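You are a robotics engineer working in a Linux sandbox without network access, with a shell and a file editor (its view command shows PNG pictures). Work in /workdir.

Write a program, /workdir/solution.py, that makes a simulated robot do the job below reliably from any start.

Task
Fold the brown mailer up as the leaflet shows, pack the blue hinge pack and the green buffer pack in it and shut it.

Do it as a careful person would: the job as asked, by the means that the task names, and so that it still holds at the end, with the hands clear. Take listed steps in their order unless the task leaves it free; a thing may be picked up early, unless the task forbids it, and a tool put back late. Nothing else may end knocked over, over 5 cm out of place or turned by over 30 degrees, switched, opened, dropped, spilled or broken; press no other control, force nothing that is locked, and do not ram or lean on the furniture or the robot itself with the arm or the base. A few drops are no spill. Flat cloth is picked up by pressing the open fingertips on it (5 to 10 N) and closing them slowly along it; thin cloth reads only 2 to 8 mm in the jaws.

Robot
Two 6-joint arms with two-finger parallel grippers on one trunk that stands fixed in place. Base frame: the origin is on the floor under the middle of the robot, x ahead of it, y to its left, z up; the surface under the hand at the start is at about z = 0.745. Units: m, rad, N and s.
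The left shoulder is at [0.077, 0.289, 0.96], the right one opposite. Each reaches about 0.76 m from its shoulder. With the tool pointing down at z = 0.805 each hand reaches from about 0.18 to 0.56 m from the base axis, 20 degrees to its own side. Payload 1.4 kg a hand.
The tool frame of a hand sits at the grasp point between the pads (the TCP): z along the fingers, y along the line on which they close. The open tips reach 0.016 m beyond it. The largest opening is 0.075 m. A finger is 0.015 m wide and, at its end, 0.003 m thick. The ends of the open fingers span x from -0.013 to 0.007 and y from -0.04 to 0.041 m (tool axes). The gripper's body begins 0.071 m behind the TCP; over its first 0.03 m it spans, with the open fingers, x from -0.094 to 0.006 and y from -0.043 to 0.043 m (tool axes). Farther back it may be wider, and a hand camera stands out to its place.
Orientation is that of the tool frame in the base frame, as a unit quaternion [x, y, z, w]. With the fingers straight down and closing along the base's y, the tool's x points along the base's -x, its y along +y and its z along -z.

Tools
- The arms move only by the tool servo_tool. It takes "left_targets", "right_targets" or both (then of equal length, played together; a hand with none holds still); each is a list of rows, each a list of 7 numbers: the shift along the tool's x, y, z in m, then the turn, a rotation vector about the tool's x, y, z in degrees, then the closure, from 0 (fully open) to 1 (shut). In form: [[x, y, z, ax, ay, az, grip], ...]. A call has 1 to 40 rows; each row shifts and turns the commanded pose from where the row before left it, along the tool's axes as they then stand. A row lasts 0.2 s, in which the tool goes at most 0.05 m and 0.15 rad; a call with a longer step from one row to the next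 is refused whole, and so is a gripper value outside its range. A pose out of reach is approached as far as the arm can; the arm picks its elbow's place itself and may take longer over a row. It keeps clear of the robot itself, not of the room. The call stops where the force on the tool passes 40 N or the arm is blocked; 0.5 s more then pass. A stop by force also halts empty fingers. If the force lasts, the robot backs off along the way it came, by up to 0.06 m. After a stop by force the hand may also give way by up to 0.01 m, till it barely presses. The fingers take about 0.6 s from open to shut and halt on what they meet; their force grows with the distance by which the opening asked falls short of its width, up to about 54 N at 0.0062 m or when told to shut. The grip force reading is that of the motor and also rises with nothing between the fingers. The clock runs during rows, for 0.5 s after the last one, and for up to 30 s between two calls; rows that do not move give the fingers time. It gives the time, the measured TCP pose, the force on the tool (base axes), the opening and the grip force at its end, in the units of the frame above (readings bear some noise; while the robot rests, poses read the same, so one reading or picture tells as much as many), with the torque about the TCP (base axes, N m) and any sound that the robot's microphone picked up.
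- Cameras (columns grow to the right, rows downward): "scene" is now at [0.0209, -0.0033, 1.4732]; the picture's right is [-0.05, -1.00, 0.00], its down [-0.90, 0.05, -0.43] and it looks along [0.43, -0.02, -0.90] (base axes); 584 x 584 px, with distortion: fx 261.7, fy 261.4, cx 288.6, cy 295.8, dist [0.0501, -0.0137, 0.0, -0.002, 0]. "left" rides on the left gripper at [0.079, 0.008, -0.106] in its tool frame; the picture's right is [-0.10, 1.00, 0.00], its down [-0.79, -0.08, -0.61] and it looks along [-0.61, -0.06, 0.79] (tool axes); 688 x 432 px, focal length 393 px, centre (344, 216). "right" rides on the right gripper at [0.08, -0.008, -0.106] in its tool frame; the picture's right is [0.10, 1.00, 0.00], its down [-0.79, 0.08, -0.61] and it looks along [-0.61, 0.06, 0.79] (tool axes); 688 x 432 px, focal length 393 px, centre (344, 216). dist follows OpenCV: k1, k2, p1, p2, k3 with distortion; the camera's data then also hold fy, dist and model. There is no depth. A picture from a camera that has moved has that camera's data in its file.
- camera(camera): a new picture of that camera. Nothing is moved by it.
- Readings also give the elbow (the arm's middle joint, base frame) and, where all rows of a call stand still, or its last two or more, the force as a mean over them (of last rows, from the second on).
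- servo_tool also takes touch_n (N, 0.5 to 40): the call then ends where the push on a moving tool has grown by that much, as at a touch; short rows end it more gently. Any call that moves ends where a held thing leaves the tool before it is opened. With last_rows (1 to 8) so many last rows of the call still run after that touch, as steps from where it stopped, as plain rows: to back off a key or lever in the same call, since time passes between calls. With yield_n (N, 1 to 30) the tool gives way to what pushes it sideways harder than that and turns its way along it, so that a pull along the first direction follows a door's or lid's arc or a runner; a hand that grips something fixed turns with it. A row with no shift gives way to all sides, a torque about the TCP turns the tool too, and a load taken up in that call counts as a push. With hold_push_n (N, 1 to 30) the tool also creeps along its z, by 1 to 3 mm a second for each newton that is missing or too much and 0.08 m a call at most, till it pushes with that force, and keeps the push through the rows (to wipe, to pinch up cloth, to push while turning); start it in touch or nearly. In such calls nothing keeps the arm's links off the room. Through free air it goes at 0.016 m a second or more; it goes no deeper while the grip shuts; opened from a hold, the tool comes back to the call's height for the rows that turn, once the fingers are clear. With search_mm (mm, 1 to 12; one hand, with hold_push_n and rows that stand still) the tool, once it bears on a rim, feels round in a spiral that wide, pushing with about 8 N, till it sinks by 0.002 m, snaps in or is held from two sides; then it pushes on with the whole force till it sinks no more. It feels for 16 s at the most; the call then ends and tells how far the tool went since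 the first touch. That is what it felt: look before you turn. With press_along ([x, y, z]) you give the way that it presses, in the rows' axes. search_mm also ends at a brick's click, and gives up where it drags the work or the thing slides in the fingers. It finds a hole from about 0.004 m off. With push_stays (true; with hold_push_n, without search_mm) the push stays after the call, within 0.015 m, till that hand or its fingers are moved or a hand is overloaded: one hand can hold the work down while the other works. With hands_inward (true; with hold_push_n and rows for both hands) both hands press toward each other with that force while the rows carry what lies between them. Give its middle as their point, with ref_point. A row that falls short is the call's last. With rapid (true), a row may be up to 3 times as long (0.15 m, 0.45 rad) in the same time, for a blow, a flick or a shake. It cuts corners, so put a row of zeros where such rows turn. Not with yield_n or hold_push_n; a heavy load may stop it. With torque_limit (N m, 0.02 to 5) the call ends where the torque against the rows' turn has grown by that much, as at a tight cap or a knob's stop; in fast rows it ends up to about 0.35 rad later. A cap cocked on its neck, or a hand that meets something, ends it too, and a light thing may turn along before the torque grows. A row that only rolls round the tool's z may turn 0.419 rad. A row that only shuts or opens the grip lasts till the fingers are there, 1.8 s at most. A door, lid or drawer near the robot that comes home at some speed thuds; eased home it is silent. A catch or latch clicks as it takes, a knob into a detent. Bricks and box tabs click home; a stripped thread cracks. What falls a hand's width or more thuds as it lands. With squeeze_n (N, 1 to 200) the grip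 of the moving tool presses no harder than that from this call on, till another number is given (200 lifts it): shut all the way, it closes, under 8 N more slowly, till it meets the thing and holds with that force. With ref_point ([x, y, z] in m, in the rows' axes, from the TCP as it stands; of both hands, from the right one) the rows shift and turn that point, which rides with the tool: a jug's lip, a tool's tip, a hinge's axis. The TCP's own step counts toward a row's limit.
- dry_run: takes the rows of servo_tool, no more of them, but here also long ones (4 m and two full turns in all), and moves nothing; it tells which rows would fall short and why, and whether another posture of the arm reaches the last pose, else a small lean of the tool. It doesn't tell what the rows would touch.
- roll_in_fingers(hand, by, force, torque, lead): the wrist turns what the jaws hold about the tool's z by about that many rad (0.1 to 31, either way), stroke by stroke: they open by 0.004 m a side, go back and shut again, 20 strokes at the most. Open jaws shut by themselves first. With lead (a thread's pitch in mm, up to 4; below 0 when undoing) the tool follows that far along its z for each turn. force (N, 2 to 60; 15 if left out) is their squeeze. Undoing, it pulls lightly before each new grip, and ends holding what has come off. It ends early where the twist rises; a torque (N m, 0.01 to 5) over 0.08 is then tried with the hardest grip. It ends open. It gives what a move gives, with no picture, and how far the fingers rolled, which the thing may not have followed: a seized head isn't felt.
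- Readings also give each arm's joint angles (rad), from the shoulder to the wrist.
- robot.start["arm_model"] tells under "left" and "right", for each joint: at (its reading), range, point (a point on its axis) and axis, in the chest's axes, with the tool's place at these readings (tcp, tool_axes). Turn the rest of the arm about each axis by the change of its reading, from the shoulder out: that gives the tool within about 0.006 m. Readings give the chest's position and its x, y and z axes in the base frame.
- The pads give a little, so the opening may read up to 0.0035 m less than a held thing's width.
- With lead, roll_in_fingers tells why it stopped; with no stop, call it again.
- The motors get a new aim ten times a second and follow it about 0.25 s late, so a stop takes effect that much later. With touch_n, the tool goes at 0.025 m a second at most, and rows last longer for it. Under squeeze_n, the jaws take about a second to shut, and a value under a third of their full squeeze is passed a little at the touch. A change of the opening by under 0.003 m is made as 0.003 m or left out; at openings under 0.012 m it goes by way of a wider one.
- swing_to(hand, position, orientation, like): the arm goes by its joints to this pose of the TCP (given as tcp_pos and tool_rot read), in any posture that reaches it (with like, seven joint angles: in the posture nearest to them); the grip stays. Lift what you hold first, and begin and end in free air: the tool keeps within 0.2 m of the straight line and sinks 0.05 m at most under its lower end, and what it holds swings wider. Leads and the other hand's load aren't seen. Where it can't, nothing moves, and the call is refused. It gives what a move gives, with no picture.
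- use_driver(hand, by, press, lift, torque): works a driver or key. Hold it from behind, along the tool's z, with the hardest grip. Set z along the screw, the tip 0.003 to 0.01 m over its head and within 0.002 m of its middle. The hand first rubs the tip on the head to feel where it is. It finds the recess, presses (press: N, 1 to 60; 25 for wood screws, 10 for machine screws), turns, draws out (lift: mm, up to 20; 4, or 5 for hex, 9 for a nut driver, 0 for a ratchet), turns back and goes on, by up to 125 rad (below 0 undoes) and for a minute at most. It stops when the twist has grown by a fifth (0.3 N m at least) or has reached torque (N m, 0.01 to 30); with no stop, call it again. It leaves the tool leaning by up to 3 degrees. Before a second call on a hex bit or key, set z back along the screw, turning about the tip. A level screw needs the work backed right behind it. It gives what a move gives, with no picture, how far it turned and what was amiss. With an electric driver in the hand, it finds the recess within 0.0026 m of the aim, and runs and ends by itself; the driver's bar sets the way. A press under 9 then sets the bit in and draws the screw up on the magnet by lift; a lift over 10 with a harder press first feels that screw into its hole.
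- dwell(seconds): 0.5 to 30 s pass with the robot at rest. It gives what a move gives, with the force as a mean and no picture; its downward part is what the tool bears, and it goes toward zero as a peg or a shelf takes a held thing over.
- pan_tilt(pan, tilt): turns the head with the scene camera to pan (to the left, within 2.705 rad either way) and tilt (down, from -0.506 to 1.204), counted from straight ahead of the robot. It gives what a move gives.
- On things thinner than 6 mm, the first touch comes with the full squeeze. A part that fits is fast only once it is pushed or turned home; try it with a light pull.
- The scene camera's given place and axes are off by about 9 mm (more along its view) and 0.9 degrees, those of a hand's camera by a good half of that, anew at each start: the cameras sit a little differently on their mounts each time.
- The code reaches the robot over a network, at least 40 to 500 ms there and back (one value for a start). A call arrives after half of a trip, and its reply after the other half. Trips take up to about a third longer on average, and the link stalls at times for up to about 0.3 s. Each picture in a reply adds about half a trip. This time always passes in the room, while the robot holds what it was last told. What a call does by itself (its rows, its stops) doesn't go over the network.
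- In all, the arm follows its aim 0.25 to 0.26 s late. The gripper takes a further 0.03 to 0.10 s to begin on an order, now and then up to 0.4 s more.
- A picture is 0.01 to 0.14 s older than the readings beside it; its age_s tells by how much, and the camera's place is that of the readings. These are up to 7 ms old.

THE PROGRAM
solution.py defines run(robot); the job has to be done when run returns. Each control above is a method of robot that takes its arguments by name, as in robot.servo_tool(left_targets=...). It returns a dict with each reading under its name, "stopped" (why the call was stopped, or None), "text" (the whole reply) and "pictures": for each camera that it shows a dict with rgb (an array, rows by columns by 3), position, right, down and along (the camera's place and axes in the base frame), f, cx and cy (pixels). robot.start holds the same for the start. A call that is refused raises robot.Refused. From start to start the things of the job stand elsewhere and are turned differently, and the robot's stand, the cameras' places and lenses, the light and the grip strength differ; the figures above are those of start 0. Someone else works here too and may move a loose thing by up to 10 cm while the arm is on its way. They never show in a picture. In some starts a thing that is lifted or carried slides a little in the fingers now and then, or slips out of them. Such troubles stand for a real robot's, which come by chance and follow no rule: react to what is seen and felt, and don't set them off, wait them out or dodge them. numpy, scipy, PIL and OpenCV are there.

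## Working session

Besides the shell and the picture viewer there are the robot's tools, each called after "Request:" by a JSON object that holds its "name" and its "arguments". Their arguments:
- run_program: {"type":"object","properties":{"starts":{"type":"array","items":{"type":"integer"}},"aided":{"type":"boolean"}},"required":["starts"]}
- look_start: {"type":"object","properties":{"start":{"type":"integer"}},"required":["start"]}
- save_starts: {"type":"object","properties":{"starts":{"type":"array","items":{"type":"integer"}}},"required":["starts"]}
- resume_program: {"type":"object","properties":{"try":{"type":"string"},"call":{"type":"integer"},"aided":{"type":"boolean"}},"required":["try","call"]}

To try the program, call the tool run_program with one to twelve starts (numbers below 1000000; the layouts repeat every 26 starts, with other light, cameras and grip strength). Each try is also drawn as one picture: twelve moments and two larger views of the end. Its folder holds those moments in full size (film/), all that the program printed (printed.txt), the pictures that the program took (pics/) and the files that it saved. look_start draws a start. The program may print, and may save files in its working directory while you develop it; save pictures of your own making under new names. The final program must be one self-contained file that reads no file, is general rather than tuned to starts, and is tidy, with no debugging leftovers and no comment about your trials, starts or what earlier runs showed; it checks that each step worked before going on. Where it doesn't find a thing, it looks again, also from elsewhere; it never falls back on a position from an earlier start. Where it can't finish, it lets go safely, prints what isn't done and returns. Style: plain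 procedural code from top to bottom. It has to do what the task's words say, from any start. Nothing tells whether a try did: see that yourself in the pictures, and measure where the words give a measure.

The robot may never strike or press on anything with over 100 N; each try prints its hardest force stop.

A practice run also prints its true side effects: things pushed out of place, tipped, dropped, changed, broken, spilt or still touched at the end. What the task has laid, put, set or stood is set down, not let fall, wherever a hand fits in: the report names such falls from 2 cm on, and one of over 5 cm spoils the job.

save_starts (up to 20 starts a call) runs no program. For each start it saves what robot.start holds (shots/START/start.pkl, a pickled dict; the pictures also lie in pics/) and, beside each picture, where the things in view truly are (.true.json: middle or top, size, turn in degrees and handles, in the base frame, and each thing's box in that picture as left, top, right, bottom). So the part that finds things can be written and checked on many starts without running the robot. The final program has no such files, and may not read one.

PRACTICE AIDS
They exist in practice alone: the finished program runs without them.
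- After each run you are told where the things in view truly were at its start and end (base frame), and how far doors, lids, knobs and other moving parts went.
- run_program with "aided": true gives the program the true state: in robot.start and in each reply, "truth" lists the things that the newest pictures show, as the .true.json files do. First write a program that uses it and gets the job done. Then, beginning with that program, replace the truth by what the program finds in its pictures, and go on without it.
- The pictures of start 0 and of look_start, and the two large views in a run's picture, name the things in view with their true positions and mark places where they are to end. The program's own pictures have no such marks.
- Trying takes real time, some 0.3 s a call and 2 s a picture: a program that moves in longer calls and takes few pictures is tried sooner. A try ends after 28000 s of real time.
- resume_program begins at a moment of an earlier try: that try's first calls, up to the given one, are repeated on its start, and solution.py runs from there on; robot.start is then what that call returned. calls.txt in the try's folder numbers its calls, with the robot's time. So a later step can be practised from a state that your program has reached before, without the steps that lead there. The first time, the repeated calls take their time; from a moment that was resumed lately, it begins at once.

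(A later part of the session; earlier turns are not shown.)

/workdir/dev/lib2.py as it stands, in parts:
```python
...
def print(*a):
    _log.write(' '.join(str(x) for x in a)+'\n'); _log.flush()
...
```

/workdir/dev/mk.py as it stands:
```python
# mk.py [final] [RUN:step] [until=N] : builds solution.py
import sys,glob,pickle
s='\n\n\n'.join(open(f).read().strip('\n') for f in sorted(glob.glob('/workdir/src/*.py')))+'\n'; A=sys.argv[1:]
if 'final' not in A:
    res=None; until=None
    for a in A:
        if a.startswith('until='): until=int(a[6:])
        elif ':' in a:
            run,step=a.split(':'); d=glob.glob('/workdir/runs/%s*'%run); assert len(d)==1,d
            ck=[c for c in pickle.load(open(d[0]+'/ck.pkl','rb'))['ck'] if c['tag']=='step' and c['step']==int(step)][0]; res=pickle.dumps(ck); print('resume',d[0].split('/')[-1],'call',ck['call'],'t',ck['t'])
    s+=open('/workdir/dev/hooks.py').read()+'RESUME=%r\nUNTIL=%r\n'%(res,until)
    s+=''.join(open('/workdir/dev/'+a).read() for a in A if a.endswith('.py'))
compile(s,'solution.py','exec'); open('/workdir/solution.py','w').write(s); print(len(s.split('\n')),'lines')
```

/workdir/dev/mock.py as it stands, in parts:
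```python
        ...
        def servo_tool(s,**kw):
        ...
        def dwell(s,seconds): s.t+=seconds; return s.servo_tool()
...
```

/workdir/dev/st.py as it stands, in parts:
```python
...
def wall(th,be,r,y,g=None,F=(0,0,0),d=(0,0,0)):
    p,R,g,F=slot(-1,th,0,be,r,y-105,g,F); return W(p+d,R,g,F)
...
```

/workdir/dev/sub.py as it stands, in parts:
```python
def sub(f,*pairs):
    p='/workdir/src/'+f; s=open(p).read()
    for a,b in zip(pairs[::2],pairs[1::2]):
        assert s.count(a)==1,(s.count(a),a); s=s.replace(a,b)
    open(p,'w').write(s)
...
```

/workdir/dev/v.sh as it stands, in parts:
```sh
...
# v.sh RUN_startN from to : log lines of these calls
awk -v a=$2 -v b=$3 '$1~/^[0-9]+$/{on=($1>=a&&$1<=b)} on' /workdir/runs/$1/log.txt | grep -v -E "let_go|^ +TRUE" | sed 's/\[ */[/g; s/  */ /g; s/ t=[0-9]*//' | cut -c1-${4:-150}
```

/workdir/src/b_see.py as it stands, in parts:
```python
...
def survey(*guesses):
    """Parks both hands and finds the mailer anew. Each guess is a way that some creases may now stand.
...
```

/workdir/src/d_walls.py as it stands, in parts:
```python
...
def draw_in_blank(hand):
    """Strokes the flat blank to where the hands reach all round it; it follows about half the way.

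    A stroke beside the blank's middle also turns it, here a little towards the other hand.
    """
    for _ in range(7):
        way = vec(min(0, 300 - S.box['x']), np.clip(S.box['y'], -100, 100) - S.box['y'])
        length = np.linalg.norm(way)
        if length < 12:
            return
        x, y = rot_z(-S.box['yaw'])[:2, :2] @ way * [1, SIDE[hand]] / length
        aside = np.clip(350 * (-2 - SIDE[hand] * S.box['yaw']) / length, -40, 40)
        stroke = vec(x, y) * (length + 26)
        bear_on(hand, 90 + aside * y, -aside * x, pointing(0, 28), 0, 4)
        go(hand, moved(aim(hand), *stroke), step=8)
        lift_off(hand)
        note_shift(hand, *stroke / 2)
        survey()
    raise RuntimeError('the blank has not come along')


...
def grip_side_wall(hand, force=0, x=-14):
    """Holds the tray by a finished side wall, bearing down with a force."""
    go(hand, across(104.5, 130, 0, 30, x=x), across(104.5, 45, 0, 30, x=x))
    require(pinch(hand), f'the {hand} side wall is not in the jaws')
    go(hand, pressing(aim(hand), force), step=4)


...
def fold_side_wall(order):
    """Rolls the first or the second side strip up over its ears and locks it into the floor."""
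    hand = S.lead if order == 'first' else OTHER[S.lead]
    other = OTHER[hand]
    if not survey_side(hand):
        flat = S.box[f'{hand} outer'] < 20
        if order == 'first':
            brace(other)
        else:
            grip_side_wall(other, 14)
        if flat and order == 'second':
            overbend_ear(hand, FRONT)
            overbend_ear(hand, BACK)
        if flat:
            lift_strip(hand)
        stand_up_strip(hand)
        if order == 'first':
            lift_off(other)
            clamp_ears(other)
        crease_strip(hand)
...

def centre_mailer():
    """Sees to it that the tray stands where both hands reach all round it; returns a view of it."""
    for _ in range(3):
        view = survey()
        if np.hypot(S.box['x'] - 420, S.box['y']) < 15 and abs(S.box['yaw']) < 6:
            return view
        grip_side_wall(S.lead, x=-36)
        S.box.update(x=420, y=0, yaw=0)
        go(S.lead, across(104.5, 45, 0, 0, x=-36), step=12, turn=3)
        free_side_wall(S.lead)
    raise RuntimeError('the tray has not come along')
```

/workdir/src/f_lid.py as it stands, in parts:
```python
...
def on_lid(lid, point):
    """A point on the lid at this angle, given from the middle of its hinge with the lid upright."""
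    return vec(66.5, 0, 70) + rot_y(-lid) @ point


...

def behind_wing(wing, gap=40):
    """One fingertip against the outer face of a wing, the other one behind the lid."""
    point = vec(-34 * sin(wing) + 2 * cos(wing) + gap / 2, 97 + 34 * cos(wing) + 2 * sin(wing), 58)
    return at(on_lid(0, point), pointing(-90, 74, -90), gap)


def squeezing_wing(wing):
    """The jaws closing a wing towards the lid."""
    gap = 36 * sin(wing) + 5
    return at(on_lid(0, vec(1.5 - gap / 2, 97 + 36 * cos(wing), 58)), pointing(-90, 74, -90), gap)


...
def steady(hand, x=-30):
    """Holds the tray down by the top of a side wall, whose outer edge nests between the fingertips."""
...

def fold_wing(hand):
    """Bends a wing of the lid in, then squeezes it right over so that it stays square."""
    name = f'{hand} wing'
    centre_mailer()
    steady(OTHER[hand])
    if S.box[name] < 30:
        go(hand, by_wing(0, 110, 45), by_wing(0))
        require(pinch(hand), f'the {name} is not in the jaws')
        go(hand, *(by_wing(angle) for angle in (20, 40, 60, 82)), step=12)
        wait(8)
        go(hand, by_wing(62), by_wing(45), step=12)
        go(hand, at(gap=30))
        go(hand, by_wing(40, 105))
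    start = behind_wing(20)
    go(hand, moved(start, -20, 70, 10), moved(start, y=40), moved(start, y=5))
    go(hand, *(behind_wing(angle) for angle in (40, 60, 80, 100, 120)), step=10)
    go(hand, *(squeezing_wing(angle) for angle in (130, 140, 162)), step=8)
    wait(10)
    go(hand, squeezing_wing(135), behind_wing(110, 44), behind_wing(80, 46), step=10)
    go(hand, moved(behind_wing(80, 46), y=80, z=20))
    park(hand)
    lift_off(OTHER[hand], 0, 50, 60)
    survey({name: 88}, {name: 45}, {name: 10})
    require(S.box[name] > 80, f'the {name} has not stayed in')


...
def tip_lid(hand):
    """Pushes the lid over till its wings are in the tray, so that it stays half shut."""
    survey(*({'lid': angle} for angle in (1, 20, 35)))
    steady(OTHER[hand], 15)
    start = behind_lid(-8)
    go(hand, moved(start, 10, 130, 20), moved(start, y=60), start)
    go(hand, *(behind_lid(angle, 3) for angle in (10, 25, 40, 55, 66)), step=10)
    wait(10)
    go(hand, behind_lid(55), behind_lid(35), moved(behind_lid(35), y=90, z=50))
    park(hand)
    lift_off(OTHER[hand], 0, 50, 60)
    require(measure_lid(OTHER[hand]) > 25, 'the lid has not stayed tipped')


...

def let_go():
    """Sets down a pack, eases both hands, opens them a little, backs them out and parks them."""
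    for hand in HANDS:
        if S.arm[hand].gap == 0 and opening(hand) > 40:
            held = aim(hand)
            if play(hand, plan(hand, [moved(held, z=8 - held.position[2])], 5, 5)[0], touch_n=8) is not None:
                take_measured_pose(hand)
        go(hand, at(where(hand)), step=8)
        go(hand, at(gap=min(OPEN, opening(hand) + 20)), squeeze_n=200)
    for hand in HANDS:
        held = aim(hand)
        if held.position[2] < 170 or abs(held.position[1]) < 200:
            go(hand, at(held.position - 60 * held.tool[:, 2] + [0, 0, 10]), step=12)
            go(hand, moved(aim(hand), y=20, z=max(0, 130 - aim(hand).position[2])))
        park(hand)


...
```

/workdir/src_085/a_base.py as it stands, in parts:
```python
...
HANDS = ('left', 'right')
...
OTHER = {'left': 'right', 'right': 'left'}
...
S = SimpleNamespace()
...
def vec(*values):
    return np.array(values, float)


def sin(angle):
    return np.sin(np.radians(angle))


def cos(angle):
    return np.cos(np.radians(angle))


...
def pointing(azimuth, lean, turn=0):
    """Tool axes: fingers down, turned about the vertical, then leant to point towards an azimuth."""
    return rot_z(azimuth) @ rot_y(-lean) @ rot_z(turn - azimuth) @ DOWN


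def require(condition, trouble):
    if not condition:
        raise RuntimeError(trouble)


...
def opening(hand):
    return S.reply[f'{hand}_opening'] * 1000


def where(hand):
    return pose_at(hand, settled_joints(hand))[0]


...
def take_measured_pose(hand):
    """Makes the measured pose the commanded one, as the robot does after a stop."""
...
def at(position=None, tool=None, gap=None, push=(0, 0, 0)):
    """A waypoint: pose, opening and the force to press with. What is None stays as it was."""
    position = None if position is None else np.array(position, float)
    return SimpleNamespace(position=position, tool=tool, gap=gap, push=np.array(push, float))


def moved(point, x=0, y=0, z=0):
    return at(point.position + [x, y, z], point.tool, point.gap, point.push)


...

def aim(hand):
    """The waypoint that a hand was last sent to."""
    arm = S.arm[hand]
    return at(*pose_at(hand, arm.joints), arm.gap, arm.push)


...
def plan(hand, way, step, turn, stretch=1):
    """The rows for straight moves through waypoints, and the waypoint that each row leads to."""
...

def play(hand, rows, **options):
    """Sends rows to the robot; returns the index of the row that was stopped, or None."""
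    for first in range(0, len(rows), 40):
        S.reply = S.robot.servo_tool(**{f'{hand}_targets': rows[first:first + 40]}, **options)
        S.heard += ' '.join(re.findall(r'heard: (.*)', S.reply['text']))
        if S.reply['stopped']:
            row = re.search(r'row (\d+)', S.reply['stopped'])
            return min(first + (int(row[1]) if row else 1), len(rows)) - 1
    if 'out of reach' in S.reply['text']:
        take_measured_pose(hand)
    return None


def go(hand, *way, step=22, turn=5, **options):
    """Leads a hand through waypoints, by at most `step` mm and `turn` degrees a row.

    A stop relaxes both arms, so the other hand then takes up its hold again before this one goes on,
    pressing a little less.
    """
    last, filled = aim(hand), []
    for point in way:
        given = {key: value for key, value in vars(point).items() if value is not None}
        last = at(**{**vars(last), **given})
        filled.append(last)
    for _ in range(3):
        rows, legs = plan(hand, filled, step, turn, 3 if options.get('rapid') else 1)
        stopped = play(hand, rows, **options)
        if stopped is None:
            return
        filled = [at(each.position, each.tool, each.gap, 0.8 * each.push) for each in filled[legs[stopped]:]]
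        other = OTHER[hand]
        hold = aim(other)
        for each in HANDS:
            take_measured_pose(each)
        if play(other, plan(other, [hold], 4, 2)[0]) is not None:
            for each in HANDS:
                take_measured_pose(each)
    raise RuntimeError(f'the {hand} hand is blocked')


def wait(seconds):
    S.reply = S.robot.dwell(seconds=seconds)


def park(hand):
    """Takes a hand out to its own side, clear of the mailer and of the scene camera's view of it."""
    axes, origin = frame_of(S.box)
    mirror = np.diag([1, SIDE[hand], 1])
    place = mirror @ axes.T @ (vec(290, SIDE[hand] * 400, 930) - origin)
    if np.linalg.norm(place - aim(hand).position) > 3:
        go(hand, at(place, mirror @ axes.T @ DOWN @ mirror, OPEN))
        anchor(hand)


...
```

```bash
cd /workdir && python3 - <<'E'
import sys
sys.path.insert(0,'dev')
from sub import *
sub('a_base.py','''def aim(hand):
''','''def eased(point):
    """The same waypoint, pressing a little less."""
    return at(point.position, point.tool, point.gap, 0.8 * point.push)


def aim(hand):
''',
'''def play(hand, rows, **options):
''','''def note_reply(reply):
    S.reply = reply
    S.heard += ' '.join(re.findall(r'heard: (.*)', reply['text']))


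def play(hand, rows, **options):
''',
'''        S.reply = S.robot.servo_tool(**{f'{hand}_targets': rows[first:first + 40]}, **options)
        S.heard += ' '.join(re.findall(r'heard: (.*)', S.reply['text']))
''','''        note_reply(S.robot.servo_tool(**{f'{hand}_targets': rows[first:first + 40]}, **options))
''',
'''        filled = [at(each.position, each.tool, each.gap, 0.8 * each.push) for each in filled[legs[stopped]:]]
''','''        filled = [eased(each) for each in filled[legs[stopped]:]]
''',
'''def wait(seconds):
    S.reply = S.robot.dwell(seconds=seconds)
''','''def wait(seconds):
    """Lets time pass. After a stop both hands take up their holds again and the time begins anew."""
    for _ in range(3):
        note_reply(S.robot.dwell(seconds=seconds))
        if not S.reply['stopped']:
            return
        holds = [eased(aim(hand)) for hand in HANDS]
        for hand in HANDS:
            take_measured_pose(hand)
        for hand, hold in zip(HANDS, holds):
            go(hand, hold, step=4, turn=2)
    raise RuntimeError('a hand is overloaded')
''')
sub('d_walls.py','''        else:
            grip_side_wall(other, 14)
''','''        else:
            centre_mailer()
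            grip_side_wall(other, 14)
''')
sub('f_lid.py','''def behind_wing(wing, gap=40):''','''def behind_wing(wing, gap=50):''',
'''vec(-34 * sin(wing) + 2 * cos(wing) + gap / 2, 97 + 34 * cos(wing) + 2 * sin(wing), 58)''','''vec(-43 * sin(wing) + 2 * cos(wing) + gap / 2, 97 + 43 * cos(wing) + 2 * sin(wing), 58)''',
'''    gap = 36 * sin(wing) + 5
    return at(on_lid(0, vec(1.5 - gap / 2, 97 + 36 * cos(wing), 58)), pointing(-90, 74, -90), gap)''','''    gap = 45 * sin(wing) + 5
    return at(on_lid(0, vec(1.5 - gap / 2, 97 + 45 * cos(wing), 58)), pointing(-90, 74, -90), gap)''',
'''def fold_wing(hand):
    """Bends a wing of the lid in, then squeezes it right over so that it stays square."""
    name = f'{hand} wing'
    centre_mailer()
''','''def survey_wing(name):
    """Looks at a wing of the lid; tells whether it is bent in far enough to pass the side wall."""
    survey({name: 88}, {name: 45}, {name: 10})
    return S.box[name] > 85.5


def fold_wing(hand):
    """Bends a wing of the lid in, then squeezes it right over so that it stays square."""
    name = f'{hand} wing'
    if survey_wing(name):
        return
    centre_mailer()
''',
'''    go(hand, squeezing_wing(135), behind_wing(110, 44), behind_wing(80, 46), step=10)
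    go(hand, moved(behind_wing(80, 46), y=80, z=20))
''','''    go(hand, squeezing_wing(135), behind_wing(110, 53), behind_wing(80, 55), step=10)
    go(hand, moved(behind_wing(80, 55), y=80, z=20))
''',
'''    survey({name: 88}, {name: 45}, {name: 10})
    require(S.box[name] > 80, f'the {name} has not stayed in')
''','''    require(survey_wing(name), f'the {name} has not stayed in')
''',
'''    survey(*({'lid': angle} for angle in (1, 20, 35)))
    steady''','''    survey(*({'lid': angle} for angle in (1, 20, 35)))
    if S.box['lid'] < 15:
        for side in HANDS:
            fold_wing(side)
    steady''',
'''    survey()
    steady(OTHER[hand], -5)
''','''    if S.box['lid'] <= 25:
        tip_lid(hand)
    survey()
    steady(OTHER[hand], -5)
''')
E
cat > solution.py <<'E'
def run(robot):
    r=robot.start
    print(r['text'])
    for k in range(2):
        r=robot.servo_tool(left_targets=[[0,0,-0.01,0,0,0,0.5]]*4); print(r['stopped'],r['left_tcp_pos'],r['left_ft_force'],r['left_joint angles'])
E
```

```text
(no output)
```

Request:
{"name": "resume_program", "arguments": {"try": "086_start212", "call": 293}}

```text
start 212: the program ran to its end; ended at 764 s after 2 calls; force stops 2, the hardest at 40 N; side effects: spares mailer right side is still touched; spares mailer right inner is still touched; picture: runs/093_start212/film.png
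truly, at the start (base frame, m): brown mailer middle [0.325, 0.075, 0.746], turned -90.0 degrees; blue hinge pack middle [0.386, 0.435, 0.755], turned -170.0 degrees; brown mailer inside top [0.329, 0.075, 0.748], turned -90.0 degrees; green buffer pack middle [0.31, -0.275, 0.754], turned -87.0 degrees; brown mailer left outer wall middle [0.325, 0.217, 0.746], turned to 0.0 degrees (shut 90.0, open 0.0); brown mailer left wall top middle [0.325, 0.255, 0.746], turned to 0.0 degrees (shut 90.0, open 0.0); brown mailer left inner wall middle [0.325, 0.292, 0.746], turned to 0.0 degrees (shut 90.0, open 0.0); brown mailer left back ear middle [0.424, 0.21, 0.746], turned to 0.0 degrees (shut 90.0, open 0.0); brown mailer left front ear middle [0.226, 0.21, 0.746], turned to -0.0 degrees (shut 90.0, open 0.0); brown mailer back wall middle [0.426, 0.075, 0.746], turned to -0.0 degrees (shut 90.0, open 0.0); brown mailer front wall middle [0.225, 0.075, 0.746], turned to 0.0 degrees (shut 90.0, open 0.0); brown mailer left lid wing middle [0.526, 0.198, 0.746], turned to 0.0 degrees (shut 90.0, open 0.0); brown mailer lid middle [0.524, 0.075, 0.746], turned to 0.0 degrees (shut 90.0, open 0.0); brown mailer right inner wall middle [0.325, -0.142, 0.746], turned to 0.0 degrees (shut 90.0, open 0.0); brown mailer right outer wall middle [0.325, -0.067, 0.746], turned to 0.0 degrees (shut 90.0, open 0.0); brown mailer right back ear middle [0.424, -0.06, 0.746], turned to 0.0 degrees (shut 90.0, open 0.0)
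truly, at the end (base frame, m): brown mailer middle [0.482, 0.167, 0.747], turned -104.0 degrees; blue hinge pack middle [0.386, 0.435, 0.755], turned -170.0 degrees; brown mailer inside top [0.485, 0.167, 0.748], turned -104.0 degrees; brown mailer right wall top middle [0.456, 0.066, 0.815], turned to 89.6 degrees (shut 90.0, open 0.0); brown mailer right front ear middle [0.419, 0.075, 0.78], turned to 89.6 degrees (shut 90.0, open 0.0); brown mailer right inner wall middle [0.457, 0.069, 0.781], turned to 90.8 degrees (shut 90.0, open 0.0); brown mailer right outer wall middle [0.455, 0.062, 0.781], turned to 89.7 degrees (shut 90.0, open 0.0); brown mailer left inner wall middle [0.534, 0.378, 0.747], turned to 0.1 degrees (shut 90.0, open 0.0); brown mailer left wall top middle [0.525, 0.342, 0.747], turned to -0.1 degrees (shut 90.0, open 0.0); brown mailer front wall middle [0.416, 0.184, 0.78], turned to 87.9 degrees (shut 90.0, open 0.0); brown mailer right lid wing middle [0.522, 0.031, 0.881], turned to -1.4 degrees (shut 90.0, open 0.0); brown mailer left outer wall middle [0.516, 0.306, 0.747], turned to 0.0 degrees (shut 90.0, open 0.0); brown mailer back wall middle [0.547, 0.151, 0.781], turned to 87.9 degrees (shut 90.0, open 0.0); brown mailer lid middle [0.551, 0.15, 0.88], turned to -0.3 degrees (shut 90.0, open 0.0); brown mailer left back ear middle [0.543, 0.259, 0.78], turned to 93.2 degrees (shut 90.0, open 0.0); brown mailer left front ear middle [0.47, 0.278, 0.78], turned to 91.4 degrees (shut 90.0, open 0.0)
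truly, parts that move: brown mailer left outer wall turns from 90 (shut) to 0 (open) degrees: 0 at the start, 0 to 0.7 on the way, 0 at the end; brown mailer left wall top turns from 90 (shut) to 0 (open) degrees: 0 at the start, -0.1 to 0.6 on the way, -0.1 at the end; brown mailer left inner wall turns from 90 (shut) to 0 (open) degrees: 0 at the start, 0 to 0.7 on the way, 0.1 at the end; brown mailer left back ear turns from 90 (shut) to 0 (open) degrees: 0 at the start, 0 to 156.7 on the way, 93.2 at the end; brown mailer left front ear turns from 90 (shut) to 0 (open) degrees: -0 at the start, -0 to 153.9 on the way, 91.4 at the end; brown mailer back wall turns from 90 (shut) to 0 (open) degrees: -0 at the start, -0 to 87.9 on the way, 87.9 at the end; brown mailer front wall turns from 90 (shut) to 0 (open) degrees: 0 at the start, 0 to 92 on the way, 87.9 at the end; brown mailer left lid wing turns from 90 (shut) to 0 (open) degrees: 0 at the start, 0 to 0 on the way, 0 at the end
time_s: 761.6
left_tcp_pos: [0.5649, 0.414, 0.7882]
left_tool_rot: [0.126, 0.98, -0.116, 0.104]
left_ft_force: [-10.9, -1.6, 2.0]
left_moment: [0.04, 0.02, -0.03]
left_opening: 0.03
left_finger_force: 0.1
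left_joint angles: [-0.276, 1.372, 0.0, 0.365, 1.3, 1.276, -0.515]
left_elbow: [0.3279, 0.3761, 1.0122]
right_tcp_pos: [0.4357, 0.076, 0.8052]
right_tool_rot: [0.147, 0.957, -0.013, 0.248]
right_ft_force: [1.8, 0.6, 1.6]
right_moment: [0.04, 0.11, -0.03]
right_opening: 0.0089
right_finger_force: 54.3
right_joint angles: [0.85, 0.995, 0.0, 1.058, 0.822, 2.0, 1.094]
right_elbow: [0.219, -0.1189, 1.1042]
left joints allow a turn about the tool's z of: [1.571, 0.0]
chest position: [-0.0001, -0.0002, 0.9598]
chest axes: [[1.0, 0.0, 0.0001], [0.0, 1.0, 0.0001], [-0.0001, -0.0001, 1.0]]
head pan, tilt: [0.19, 1.141]
stops so far: 2, the hardest at 40 N
stopped in row 29 (left hand): the force on the tool passed its limit at 40 N (the readings are from after the stop); the commanded pose is now the measured one
None [0.5803, 0.43, 0.8453] [-11.6, -4.2, -1.9] [-0.295, 1.234, 0.0, 0.419, 1.262, 1.276, -0.532]
None [0.5567, 0.4287, 0.8164] [-25.2, -8.7, -6.8] [-0.305, 1.244, 0.0, 0.511, 1.269, 1.276, -0.545]
```

```bash
cd /workdir && python3 - <<'E'
import sys
sys.path.insert(0,'dev')
from sub import *
s=open('src/f_lid.py').read()
a=s.index('def let_go():'); b=s.index('def run(robot):')
s=s[:a]+'''def release(hand):
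    """Sets down a pack that a hand holds, eases the hand and opens it a little."""
    if S.arm[hand].gap == 0 and opening(hand) > 40:
        held = aim(hand)
        if play(hand, plan(hand, [moved(held, z=8 - held.position[2])], 5, 5)[0], touch_n=8) is not None:
            take_measured_pose(hand)
    go(hand, at(where(hand)), step=8)
    go(hand, at(gap=min(OPEN, opening(hand) + 20)), squeeze_n=200)


def back_out(hand):
    held = aim(hand)
    if held.position[2] < 170 or abs(held.position[1]) < 200:
        go(hand, at(held.position - 60 * held.tool[:, 2] + [0, 0, 10]), step=12)
        go(hand, moved(aim(hand), y=20, z=max(0, 130 - aim(hand).position[2])))
    park(hand)


def let_go():
    """Frees both hands; one that is blocked does not hold up the other."""
    for stage in (release, back_out):
        for hand in HANDS:
            with suppress(RuntimeError, S.robot.Refused):
                stage(hand)


def attempt(step, *arguments):
    """Runs a step, up to five times; returns what kept it from being done, or None."""
    for _ in range(5):
        try:
            step(*arguments)
            return None
        except Exception as trouble:
            reason = str(trouble)
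        let_go()
    return reason


'''+s[b:]
open('src/f_lid.py','w').write(s)
E
sed -i 's/grep -v -E "let_go|/grep -v -E "let_go|release:|back_out:|/' dev/v.sh; awk 'length>110' src/*.py; python3 dev/mk.py 087_start221:11
```

```text
resume 087_start221 call 409 t 1007.7
1760 lines
```

Request:
{"name": "resume_program", "arguments": {"try": "087_start221", "call": 409, "aided": true}}

```text
start 221: the program ran to its end; ended at 1304 s after 95 calls; force stops 0; side effects: none; picture: runs/094_start221/film.png
truly, at the start (base frame, m): brown mailer middle [0.425, 0.125, 0.746], turned -90.0 degrees; blue hinge pack middle [0.457, 0.447, 0.755], turned -93.0 degrees; brown mailer inside top [0.429, 0.125, 0.748], turned -90.0 degrees; green buffer pack middle [0.494, -0.211, 0.754], turned -84.0 degrees; brown mailer left inner wall middle [0.425, 0.342, 0.746], turned to 0.0 degrees (shut 90.0, open 0.0); brown mailer right inner wall middle [0.425, -0.092, 0.746], turned to 0.0 degrees (shut 90.0, open 0.0); brown mailer left wall top middle [0.425, 0.305, 0.746], turned to 0.0 degrees (shut 90.0, open 0.0); brown mailer left front ear middle [0.326, 0.26, 0.746], turned to -0.0 degrees (shut 90.0, open 0.0); brown mailer right wall top middle [0.425, -0.055, 0.746], turned to 0.0 degrees (shut 90.0, open 0.0); brown mailer left outer wall middle [0.425, 0.267, 0.746], turned to 0.0 degrees (shut 90.0, open 0.0); brown mailer right front ear middle [0.326, -0.01, 0.746], turned to -0.0 degrees (shut 90.0, open 0.0)
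truly, at the end (base frame, m): brown mailer right wall top middle [0.41, -0.099, 0.815], turned to 87.4 degrees (shut 90.0, open 0.0); brown mailer right outer wall middle [0.41, -0.102, 0.781], turned to 89.6 degrees (shut 90.0, open 0.0); brown mailer left wall top middle [0.397, 0.111, 0.815], turned to 90.0 degrees (shut 90.0, open 0.0); brown mailer right inner wall middle [0.409, -0.095, 0.781], turned to 92.0 degrees (shut 90.0, open 0.0); brown mailer right lid wing middle [0.409, -0.088, 0.787], turned to 96.5 degrees (shut 90.0, open 0.0); brown mailer left outer wall middle [0.397, 0.115, 0.781], turned to 89.6 degrees (shut 90.0, open 0.0); brown mailer left inner wall middle [0.397, 0.107, 0.781], turned to 89.4 degrees (shut 90.0, open 0.0); brown mailer left lid wing middle [0.397, 0.101, 0.787], turned to 95.7 degrees (shut 90.0, open 0.0); brown mailer front wall middle [0.336, 0.002, 0.78], turned to 89.2 degrees (shut 90.0, open 0.0); brown mailer lid middle [0.403, 0.006, 0.812], turned to 90.9 degrees (shut 90.0, open 0.0)
truly, parts that move: brown mailer left inner wall turns from 90 (shut) to 0 (open) degrees: 0 at the start, 0 to 107.4 on the way, 89.4 at the end; brown mailer right inner wall turns from 90 (shut) to 0 (open) degrees: 0 at the start, 0 to 111.1 on the way, 92 at the end; brown mailer left wall top turns from 90 (shut) to 0 (open) degrees: 0 at the start, 0 to 95.1 on the way, 90 at the end; brown mailer left front ear turns from 90 (shut) to 0 (open) degrees: -0 at the start, -4 to 153.2 on the way, 89.6 at the end; brown mailer right wall top turns from 90 (shut) to 0 (open) degrees: 0 at the start, -0.2 to 90.1 on the way, 87.4 at the end; brown mailer left outer wall turns from 90 (shut) to 0 (open) degrees: 0 at the start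, 0 to 90.4 on the way, 89.6 at the end; brown mailer right front ear turns from 90 (shut) to 0 (open) degrees: -0 at the start, -4 to 120.8 on the way, 89.6 at the end; brown mailer left back ear turns from 90 (shut) to 0 (open) degrees: 0 at the start, -1 to 156.4 on the way, 89.6 at the end
```

```bash
cd /workdir && grep -E "fold_wing:1[6-9]|fold_wing:2[01]|SURVEY|FAILED|tip_lid:|LID|END" runs/094_start221/log.txt | sed 's/\[ */[/g; s/  */ /g; s/ t=[0-9]*//; s/F=88 B=[0-9]* //; s/q=.*extra=[0-9]*//' | cut -c1-135
```

```text
410 SURVEY survey_wing:2 at 410 -0 1.1 moved -0 0  Lid=1 Tuck=75 lW=2 
411 SURVEY centre_mailer:3 at 410 -1 1.2 moved -0 -0  Lid=1 Tuck=75 lW=2 
422 l fold_wing:16 [80 143 127] e [1 0 -1] 0 F [1 2 -2] op 51 | box [1 -1 0] -0 
423 l fold_wing:17 [53 80 128] e [0 2 0] 1 F [0 2 1] op 51 | box [1 -1 0] -0 lW=113
424 l fold_wing:18 [62 58 126] e [3 4 -2] 1 F [-3 2 0] op 17 | box [1 -1 0] -0 lW=160
426 l fold_wing:20 [54 107 127] e [2 0 -1] 0 F [-2 -1 1] op 56 | box [2 -2 0] -0 lW=96
427 l fold_wing:21 [52 186 148] e [0 0 0] 0 F [-3 -1 0] op 56 | box [2 -2 0] -0 
433 SURVEY survey_wing:2 at 412 -1 0.4 moved 1 -1  Lid=1 Tuck=75 lW=92 
434 SURVEY survey_wing:2 at 412 -1 0.4 moved 0 0  Lid=1 Tuck=75 lW=92 rW=-1 
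435 SURVEY centre_mailer:3 at 412 -1 0.5 moved -0 0  Lid=1 Tuck=75 lW=92 rW=-1 
446 r fold_wing:16 [77 143 125] e [-2 0 -3] 1 F [-1 1 0] op 51 | box [-1 -2 0] -1 
447 r fold_wing:17 [55 83 127] e [2 6 -1] 1 F [-1 -2 1] op 51 | box [-1 -2 0] -1 rW=120
448 r fold_wing:18 [60 60 125] e [2 6 -3] 1 F [-2 -2 1] op 17 | box [-1 -2 0] -1 rW=162
450 r fold_wing:20 [51 107 126] e [-1 1 -2] 0 F [-2 1 0] op 56 | box [-1 -2 0] -1 rW=97
451 r fold_wing:21 [51 187 148] e [-1 0 0] 0 F [-2 1 0] op 56 | box [0 -2 0] -1 
457 SURVEY survey_wing:2 at 412 -1 -0.2 moved 0 -1  Lid=1 Tuck=75 lW=92 rW=91 
458 SURVEY tip_lid:2 at 412 -2 -0.1 moved -0 -0  Lid=1 Tuck=75 lW=92 rW=91 
459 SURVEY survey_wing:2 at 412 -2 -0.2 moved 0 -0  Lid=1 Tuck=75 lW=92 rW=91 
460 SURVEY survey_wing:2 at 412 -1 -0.2 moved 0 0  Lid=1 Tuck=75 lW=92 rW=91 
464 r tip_lid:8 [86 30 172] e [0 0 4] 0 F [-2 -1 0] op 0 | box [0 -2 0] -0 
465 r tip_lid:9 [-27 32 112] e [-4 2 -4] 1 F [2 0 1] op 0 | box [0 -2 0] -0 Lid=67
467 r tip_lid:11 [13 120 208] e [0 0 3] 1 F [-2 0 -1] op 0 | box [0 -2 0] -0 Lid=41
473 SURVEY measure_lid:2 at 412 -2 -0.4 moved -0 -1  Lid=89 Tuck=75 lW=92 rW=91 
477 LID 41 true 40.6
478 SURVEY shut_lid:4 at 412 -2 -0.4 moved 0 0  Lid=41 Tuck=75 lW=92 rW=91 
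500 SURVEY measure_lid:2 at 416 -3 1.4 moved 4 -1  Lid=39 Tuck=75 lW=92 rW=91 
504 LID 83 true 90.9
== END box [0 -2 0] -1 B=91 F=89 Lid=91 Tuck=89 lI=89 lO=90 lT=90 lW=96 lbe=90 lfe=90 rI=92 rO=90 rT=87 rW=96 rbe=90 rfe=90
```

```bash
cd /workdir; ls; ls src dev; wc -l src/*.py; ls runs | tail -20
```

```text
dev
final_086.py
pics
runs
shots
solution.py
src
src_077
src_085
start0
dev:
br.py
build.py
cal.py
cal0.py
cal1.py
cal2.py
cal3.py
chk.py
e1.py
e10.py
e11.py
e12.py
e13.py
e14.py
e15.py
e16.py
e17.py
e18.py
e2.py
e3.py
e4.py
e5.py
e6.py
e7.py
e8.py
e9.py
fit0.py
hist.py
hooks.py
kin.py
l.sh
ld.py
lib0.py
lib1.py
lib2.py
lid.py
logs.sh
mk.py
mock.py
mont.py
off.py
p1.py
plan.py
put.py
rect.py
reh.py
s.sh
see2.py
show.sh
st.py
sub.py
t1.py
t2.py
t3.py
t4.py
t5.py
t6.py
t7.py
t8.py
t9.py
v.sh
vis.py
viz.py
x1.py
x2.py
x3.py
x4.py
x5.py
x6.py

src:
a_base.py
b_see.py
c_packs_see.py
d_walls.py
e_packs.py
f_lid.py
  404 src/a_base.py
  386 src/b_see.py
   63 src/c_packs_see.py
  417 src/d_walls.py
  150 src/e_packs.py
  232 src/f_lid.py
 1652 total
086_start211
086_start212
086_start213
086_start214
086_start215
086_start216
086_start217
086_start218
086_start219
086_start220
086_start221
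087_start212
087_start221
088_start212
089_start212
090_start212
091_start212
092_start221
093_start212
094_start221
```

```bash
cd /workdir; cat src/a_base.py
```

```text
"""Folds the brown mailer, packs the hinge pack and the buffer pack in it and shuts it.

Lengths are in mm, forces in N and angles in degrees; only joint angles are in rad. A hand's
position is the middle between its fingertips, in the mailer's frame: x from the middle of its floor
towards the lid, y to the left, z up from the table. All poses are written for the left hand and are
mirrored for the right one.
"""
import re
from contextlib import suppress
from types import SimpleNamespace

import cv2
import numpy as np
from scipy.optimize import least_squares
from scipy.spatial.transform import Rotation

HANDS = ('left', 'right')
SIDE = {'left': 1, 'right': -1}
OTHER = {'left': 'right', 'right': 'left'}
TABLE = 745.0       # height of the table
TIP = 16.0          # how far the fingertips reach beyond the TCP
OPEN = 75.0         # widest opening of the jaws
TRUNK = 180.0       # no part of a hand may come nearer to the robot than this x
DOWN = np.diag([-1.0, 1.0, -1.0])

# The six joints that move, and how they follow their commands.
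JOINTS = [0, 1, 3, 4, 5, 6]
MID_POSTURE = np.array([0.7, 0.9, 1.5, 0.8, 1.5, 0.3])
LAG = np.radians([0.36, 0.75, 0.48, 0.35, 0.37, 0.33])
SAG = np.radians([0, 0.1, 0.03, 0, 0, 0])
PLAY = np.radians([0.15, 0, 0, 0, 0, 0])
STIFFNESS = np.array([80, 80, 80, 10, 10, 10]) * 1000.0     # N mm / rad

# Width, length and height of each pack, and the colour channel that stands out in it.
PACKS = {'blue hinge pack': ((55, 95, 21), 2), 'green buffer pack': ((50, 75, 19), 1)}

# What is known at present: the robot, its last reply, the arms, the mailer and the scene camera.
S = SimpleNamespace()


# ---------------------------------------------------------------------------------------- geometry

def vec(*values):
    return np.array(values, float)


def sin(angle):
    return np.sin(np.radians(angle))


def cos(angle):
    return np.cos(np.radians(angle))


def rotation(vector):
    """The matrix of a rotation vector."""
    return cv2.Rodrigues(np.radians(np.asarray(vector, float)))[0]


def rotation_vector(matrix):
    return np.degrees(Rotation.from_matrix(matrix).as_rotvec())


def rot_x(angle):
    return rotation([angle, 0, 0])


def rot_y(angle):
    return rotation([0, angle, 0])


def rot_z(angle):
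    return rotation([0, 0, angle])


def pointing(azimuth, lean, turn=0):
    """Tool axes: fingers down, turned about the vertical, then leant to point towards an azimuth."""
    return rot_z(azimuth) @ rot_y(-lean) @ rot_z(turn - azimuth) @ DOWN


def require(condition, trouble):
    if not condition:
        raise RuntimeError(trouble)


# --------------------------------------------------------------------------------------- the blank

def blank_panels():
    """For each panel of the flat blank: its parent, a point and the axis of its crease, its outline."""
    def both_sides(half):
        return half + [(x, -y) for x, y in half[::-1]]

    tuck = [(263, 93), (303, 93), (315, 89), (322, 81), (324, 72)]
    ear = [(70, 105), (70, 161), (74, 165), (117, 165), (130, 142), (132, 105)]
    wing = [(136, 97), (146, 122), (160, 136), (175, 146), (187, 152), (200, 155), (238, 155),
            (256, 99), (256, 97)]
    panels = {
        'floor': (None, (0, 0), (0, 0), both_sides([(-66.5, 108), (66.5, 108)])),
        'front': ('floor', (-66.5, 0), (0, 1), both_sides([(-134, 105), (-66.5, 105)])),
        'back': ('floor', (66.5, 0), (0, -1), both_sides([(66.5, 105), (135, 105)])),
        'lid': ('back', (135, 0), (0, -1), both_sides([(135, 97), (263, 97)])),
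        'tuck': ('lid', (263, 0), (0, -1), both_sides(tuck)),
    }
    for side, sign in SIDE.items():
        for name, parent, outline in (
                ('front ear', 'front', [(-x, y) for x, y in ear]),
                ('back ear', 'back', ear),
                ('outer', 'floor', [(-68, 108), (-68, 176), (68, 176), (68, 108)]),
                ('top', f'{side} outer', [(-64, 176), (-64, 183), (64, 183), (64, 176)]),
                ('inner', f'{side} top', [(-64, 183), (-61.5, 248), (61.5, 248), (64, 183)]),
                ('wing', 'lid', wing)):
            panels[f'{side} {name}'] = (parent, (0, sign * outline[0][1]), (sign, 0),
                                        [(x, sign * y) for x, y in outline])
    return panels


def sample_outlines(panels):
    """The panels' sides as half planes, and points along them with their panel and outward normal."""
    sides, samples = [], []
    for index, (_, _, _, outline) in enumerate(panels.values()):
        corners = np.array(outline, float)
        runs = np.roll(corners, -1, axis=0) - corners
        lengths = np.linalg.norm(runs, axis=1)
        normals = runs[:, ::-1] * [1, -1] / lengths[:, None]
        normals *= np.sign(np.sum(normals * (corners - corners.mean(0)), axis=1))[:, None]
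        sides.append((normals, np.sum(normals * corners, axis=1)))
        for corner, run, count, normal in zip(corners, runs, (lengths / 5).astype(int), normals):
            samples += [(index, *(corner + run * (k + 0.5) / count), 0, *normal, 0) for k in range(count)]
    samples = np.array(samples)
    return sides, samples[:, 0].astype(int), samples[:, 1:4], samples[:, 4:7]


PANELS = blank_panels()
PANEL_SIDES, EDGE_PANEL, EDGE_POINT, EDGE_NORMAL = sample_outlines(PANELS)


def flat_blank(x, y, z, yaw):
    """A mailer's state: its place on the table and the angle of each crease."""
    return dict(dict.fromkeys(PANELS, 0.0), x=x, y=y, z=z, yaw=yaw)


def frame_of(box):
    return rot_z(box['yaw']), vec(box['x'], box['y'], box['z'])


def panel_frames(box):
    """The rotations and shifts that take the flat panels to their places in the base frame."""
    axes, origin = frame_of(box)
    frames = {None: (axes, origin + [0, 0, 1.5])}
    for name, (parent, point, axis, _) in PANELS.items():
        axes, origin = frames[parent]
        fold, point = rotation(vec(*axis, 0) * box[name]), vec(*point, 0)
        frames[name] = (axes @ fold, axes @ (point - fold @ point) + origin)
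    return np.array([frames[n][0] for n in PANELS]), np.array([frames[n][1] for n in PANELS])


def note_shift(hand, x, y=0, yaw=0):
    """Takes note that a hand has moved the mailer by this much."""
    shift = rot_z(S.box['yaw']) @ vec(x, SIDE[hand] * y, 0)
    S.box['x'] += shift[0]
    S.box['y'] += shift[1]
    S.box['yaw'] += SIDE[hand] * yaw


# ---------------------------------------------------------------------------------------- the arms

def set_up(robot):
    S.robot, S.reply, S.heard = robot, robot.start, ''
    S.box = flat_blank(380, 20, TABLE, 0)
    S.scene, S.tones = None, {}
    S.arm = {}
    for hand in HANDS:
        model = {key: np.array(value) for key, value in robot.start['arm_model'][hand].items()
                 if key in ('axis', 'point', 'at', 'range', 'tcp', 'tool_axes')}
        axes = model['axis'][JOINTS]
        S.arm[hand] = SimpleNamespace(
            axes=axes / np.linalg.norm(axes, axis=1)[:, None], points=model['point'][JOINTS] * 1000,
            home=model['at'][JOINTS], limits=model['range'][JOINTS] + [0.03, -0.03],
            tcp=model['tcp'] * 1000, tool=Rotation.from_matrix(model['tool_axes'].T).as_matrix(),
            chest=np.array(robot.start['chest position']) * 1000, errors=np.zeros(18), mount=None,
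            gap=min(OPEN, opening(hand)))
        take_measured_pose(hand)


def forward(hand, joints):
    """Position, axes and Jacobian of a hand in the base frame."""
    arm = S.arm[hand]
    axes, origin, points, directions = np.eye(3), arm.chest, [], []
    for axis, point, change in zip(arm.axes, arm.points, joints - arm.home):
        points.append(axes @ point + origin)
        directions.append(axes @ axis)
        turn = rotation(axis * np.degrees(change))
        axes, origin = axes @ turn, axes @ (point - turn @ point) + origin
    tool = axes @ arm.tool
    position = axes @ arm.tcp + origin + TIP * tool[:, 2]
    return position, tool, np.hstack([np.cross(directions, position - np.array(points)), directions]).T


def joint_errors(errors, joints):
    """What the joints truly have beyond their readings: an offset and a slope for each."""
    return np.radians(errors[:6] + errors[6:12] * (joints - MID_POSTURE))


def pose_at(hand, joints):
    """A hand's true pose at these readings, in its (mirrored) mailer's frame."""
    position, tool, _ = forward(hand, joints + joint_errors(S.arm[hand].errors, joints))
    axes, origin = frame_of(S.box)
    mirror = np.diag([1, SIDE[hand], 1])
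    return mirror @ axes.T @ (position - origin), mirror @ axes.T @ tool @ mirror


def joints_for(hand, position, tool, joints):
    """The readings, near the given ones, at which a hand comes nearest to a pose."""
    arm = S.arm[hand]
    axes, origin = frame_of(S.box)
    mirror = np.diag([1, SIDE[hand], 1])
    position, tool = origin + axes @ mirror @ position, axes @ mirror @ tool @ mirror
    low, high = arm.limits.T
    joints = np.clip(joints, low, high)
    for _ in range(40):
        at, at_axes, jacobian = forward(hand, joints + joint_errors(arm.errors, joints))
        miss = np.r_[position - at, 40 * np.radians(rotation_vector(tool @ at_axes.T))]
        jacobian[3:] *= 40
        for _ in range(3):
            step = np.linalg.solve(jacobian.T @ jacobian + 20 * np.eye(6), jacobian.T @ miss)
            jacobian[:, ((joints <= low) & (step < 0)) | ((joints >= high) & (step > 0))] = 0
        size = np.abs(step).max()
        joints = np.clip(joints + step * 0.2 / max(size, 0.2), low, high)
        if size < 1e-4:
            break
    return joints


def read_joints(hand):
    return np.array(S.reply[f'{hand}_joint angles'])[JOINTS]


def settled_joints(hand):
    """The readings less the play that the last movement has taken up."""
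    return read_joints(hand) - PLAY * S.arm[hand].way


def opening(hand):
    return S.reply[f'{hand}_opening'] * 1000


def where(hand):
    return pose_at(hand, settled_joints(hand))[0]


def anchor(hand):
    """Tells the robot the commanded pose outright; rows are relative, so their errors would add up."""
    position, tool = S.arm[hand].command
    with suppress(S.robot.Refused):
        S.reply = S.robot.swing_to(hand=hand, position=((position - TIP * tool[:, 2]) / 1000).tolist(),
                                   orientation=Rotation.from_matrix(tool).as_quat().tolist(),
                                   like=list(S.reply[f'{hand}_joint angles']))


def take_measured_pose(hand):
    """Makes the measured pose the commanded one, as the robot does after a stop."""
    arm = S.arm[hand]
    arm.joints = arm.pressed = read_joints(hand)
    arm.way, arm.push = np.zeros(6), np.zeros(3)
    arm.command = forward(hand, arm.joints)[:2]
    anchor(hand)


def at(position=None, tool=None, gap=None, push=(0, 0, 0)):
    """A waypoint: pose, opening and the force to press with. What is None stays as it was."""
    position = None if position is None else np.array(position, float)
    return SimpleNamespace(position=position, tool=tool, gap=gap, push=np.array(push, float))


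def moved(point, x=0, y=0, z=0):
    return at(point.position + [x, y, z], point.tool, point.gap, point.push)


def pressing(point, force):
    """The same waypoint, bearing down with a force."""
    return at(point.position, point.tool, point.gap, (0, 0, -force))


def eased(point):
    """The same waypoint, pressing a little less."""
    return at(point.position, point.tool, point.gap, 0.8 * point.push)


def aim(hand):
    """The waypoint that a hand was last sent to."""
    arm = S.arm[hand]
    return at(*pose_at(hand, arm.joints), arm.gap, arm.push)


def rows_to(hand, joints, gap, push, stretch):
    """Rows that bring a hand to rest at these joints, allowing for its friction and softness."""
    arm = S.arm[hand]
    force = frame_of(S.box)[0] @ (push * [1, SIDE[hand], 1])
    pressed = joints + forward(hand, joints)[2][:3].T @ force / STIFFNESS
    arm.way = np.clip(arm.way + (pressed - arm.pressed) / np.radians(0.15), -1, 1)
    (start, start_axes), (end, end_axes, _) = arm.command, forward(hand, pressed + LAG * arm.way - SAG)
    shift = (end - TIP * end_axes[:, 2]) - (start - TIP * start_axes[:, 2])
    turn = rotation_vector(start_axes.T @ end_axes)
    count = 1 + int(max(np.linalg.norm(shift) / 49, np.linalg.norm(turn) / 8.4) / stretch)
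    arm.joints, arm.pressed, arm.gap, arm.push, arm.command = joints, pressed, gap, push, (end, end_axes)
    return [np.r_[(start_axes @ rotation(turn * k / count)).T @ shift / count / 1000, turn / count,
                  np.clip(1 - gap / OPEN, 0, 1)].tolist() for k in range(count)]


def plan(hand, way, step, turn, stretch=1):
    """The rows for straight moves through waypoints, and the waypoint that each row leads to."""
    arm, rows, legs = S.arm[hand], [], []
    for leg, end in enumerate(way):
        start = aim(hand)
        shift, twist = end.position - start.position, rotation_vector(start.tool.T @ end.tool)
        count = 1 + int(0.999 * max(np.linalg.norm(shift) / step, np.linalg.norm(twist) / turn,
                                    np.linalg.norm(end.push - start.push) / 4))
        for share in np.arange(1, count + 1) / count:
            joints = joints_for(hand, start.position + shift * share, start.tool @ rotation(twist * share),
                                arm.joints)
            # A nearly straight arm swings far for a small step, and would swerve if it were hurried.
            swing = np.degrees(np.abs(joints - arm.joints)[:3].max())
            for left in range(1 + int(swing / max(2, step / 4)), 0, -1):
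                rows += rows_to(hand, arm.joints + (joints - arm.joints) / left,
                                start.gap + (end.gap - start.gap) * share,
                                start.push + (end.push - start.push) * share, stretch)
        legs += [leg] * (len(rows) - len(legs))
    return rows, legs


def note_reply(reply):
    S.reply = reply
    S.heard += ' '.join(re.findall(r'heard: (.*)', reply['text']))


def play(hand, rows, **options):
    """Sends rows to the robot; returns the index of the row that was stopped, or None."""
    for first in range(0, len(rows), 40):
        note_reply(S.robot.servo_tool(**{f'{hand}_targets': rows[first:first + 40]}, **options))
        if S.reply['stopped']:
            row = re.search(r'row (\d+)', S.reply['stopped'])
            return min(first + (int(row[1]) if row else 1), len(rows)) - 1
    if 'out of reach' in S.reply['text']:
        take_measured_pose(hand)
    return None


def go(hand, *way, step=22, turn=5, **options):
    """Leads a hand through waypoints, by at most `step` mm and `turn` degrees a row.

    A stop relaxes both arms, so the other hand then takes up its hold again before this one goes on,
    pressing a little less.
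    """
    last, filled = aim(hand), []
    for point in way:
        given = {key: value for key, value in vars(point).items() if value is not None}
        last = at(**{**vars(last), **given})
        filled.append(last)
    for _ in range(3):
        rows, legs = plan(hand, filled, step, turn, 3 if options.get('rapid') else 1)
        stopped = play(hand, rows, **options)
        if stopped is None:
            return
        filled = [eased(each) for each in filled[legs[stopped]:]]
        other = OTHER[hand]
        hold = aim(other)
        for each in HANDS:
            take_measured_pose(each)
        if play(other, plan(other, [hold], 4, 2)[0]) is not None:
            for each in HANDS:
                take_measured_pose(each)
    raise RuntimeError(f'the {hand} hand is blocked')


def wait(seconds):
    """Lets time pass. After a stop both hands take up their holds again and the time begins anew."""
    for _ in range(3):
        note_reply(S.robot.dwell(seconds=seconds))
        if not S.reply['stopped']:
            return
        holds = [eased(aim(hand)) for hand in HANDS]
        for hand in HANDS:
            take_measured_pose(hand)
        for hand, hold in zip(HANDS, holds):
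            go(hand, hold, step=4, turn=2)
    raise RuntimeError('a hand is overloaded')


def park(hand):
    """Takes a hand out to its own side, clear of the mailer and of the scene camera's view of it."""
    axes, origin = frame_of(S.box)
    mirror = np.diag([1, SIDE[hand], 1])
    place = mirror @ axes.T @ (vec(290, SIDE[hand] * 400, 930) - origin)
    if np.linalg.norm(place - aim(hand).position) > 3:
        go(hand, at(place, mirror @ axes.T @ DOWN @ mirror, OPEN))
        anchor(hand)


def pinch(hand):
    """Shuts the jaws; tells whether there is card between them."""
    go(hand, at(gap=0))
    return opening(hand) > 1
```

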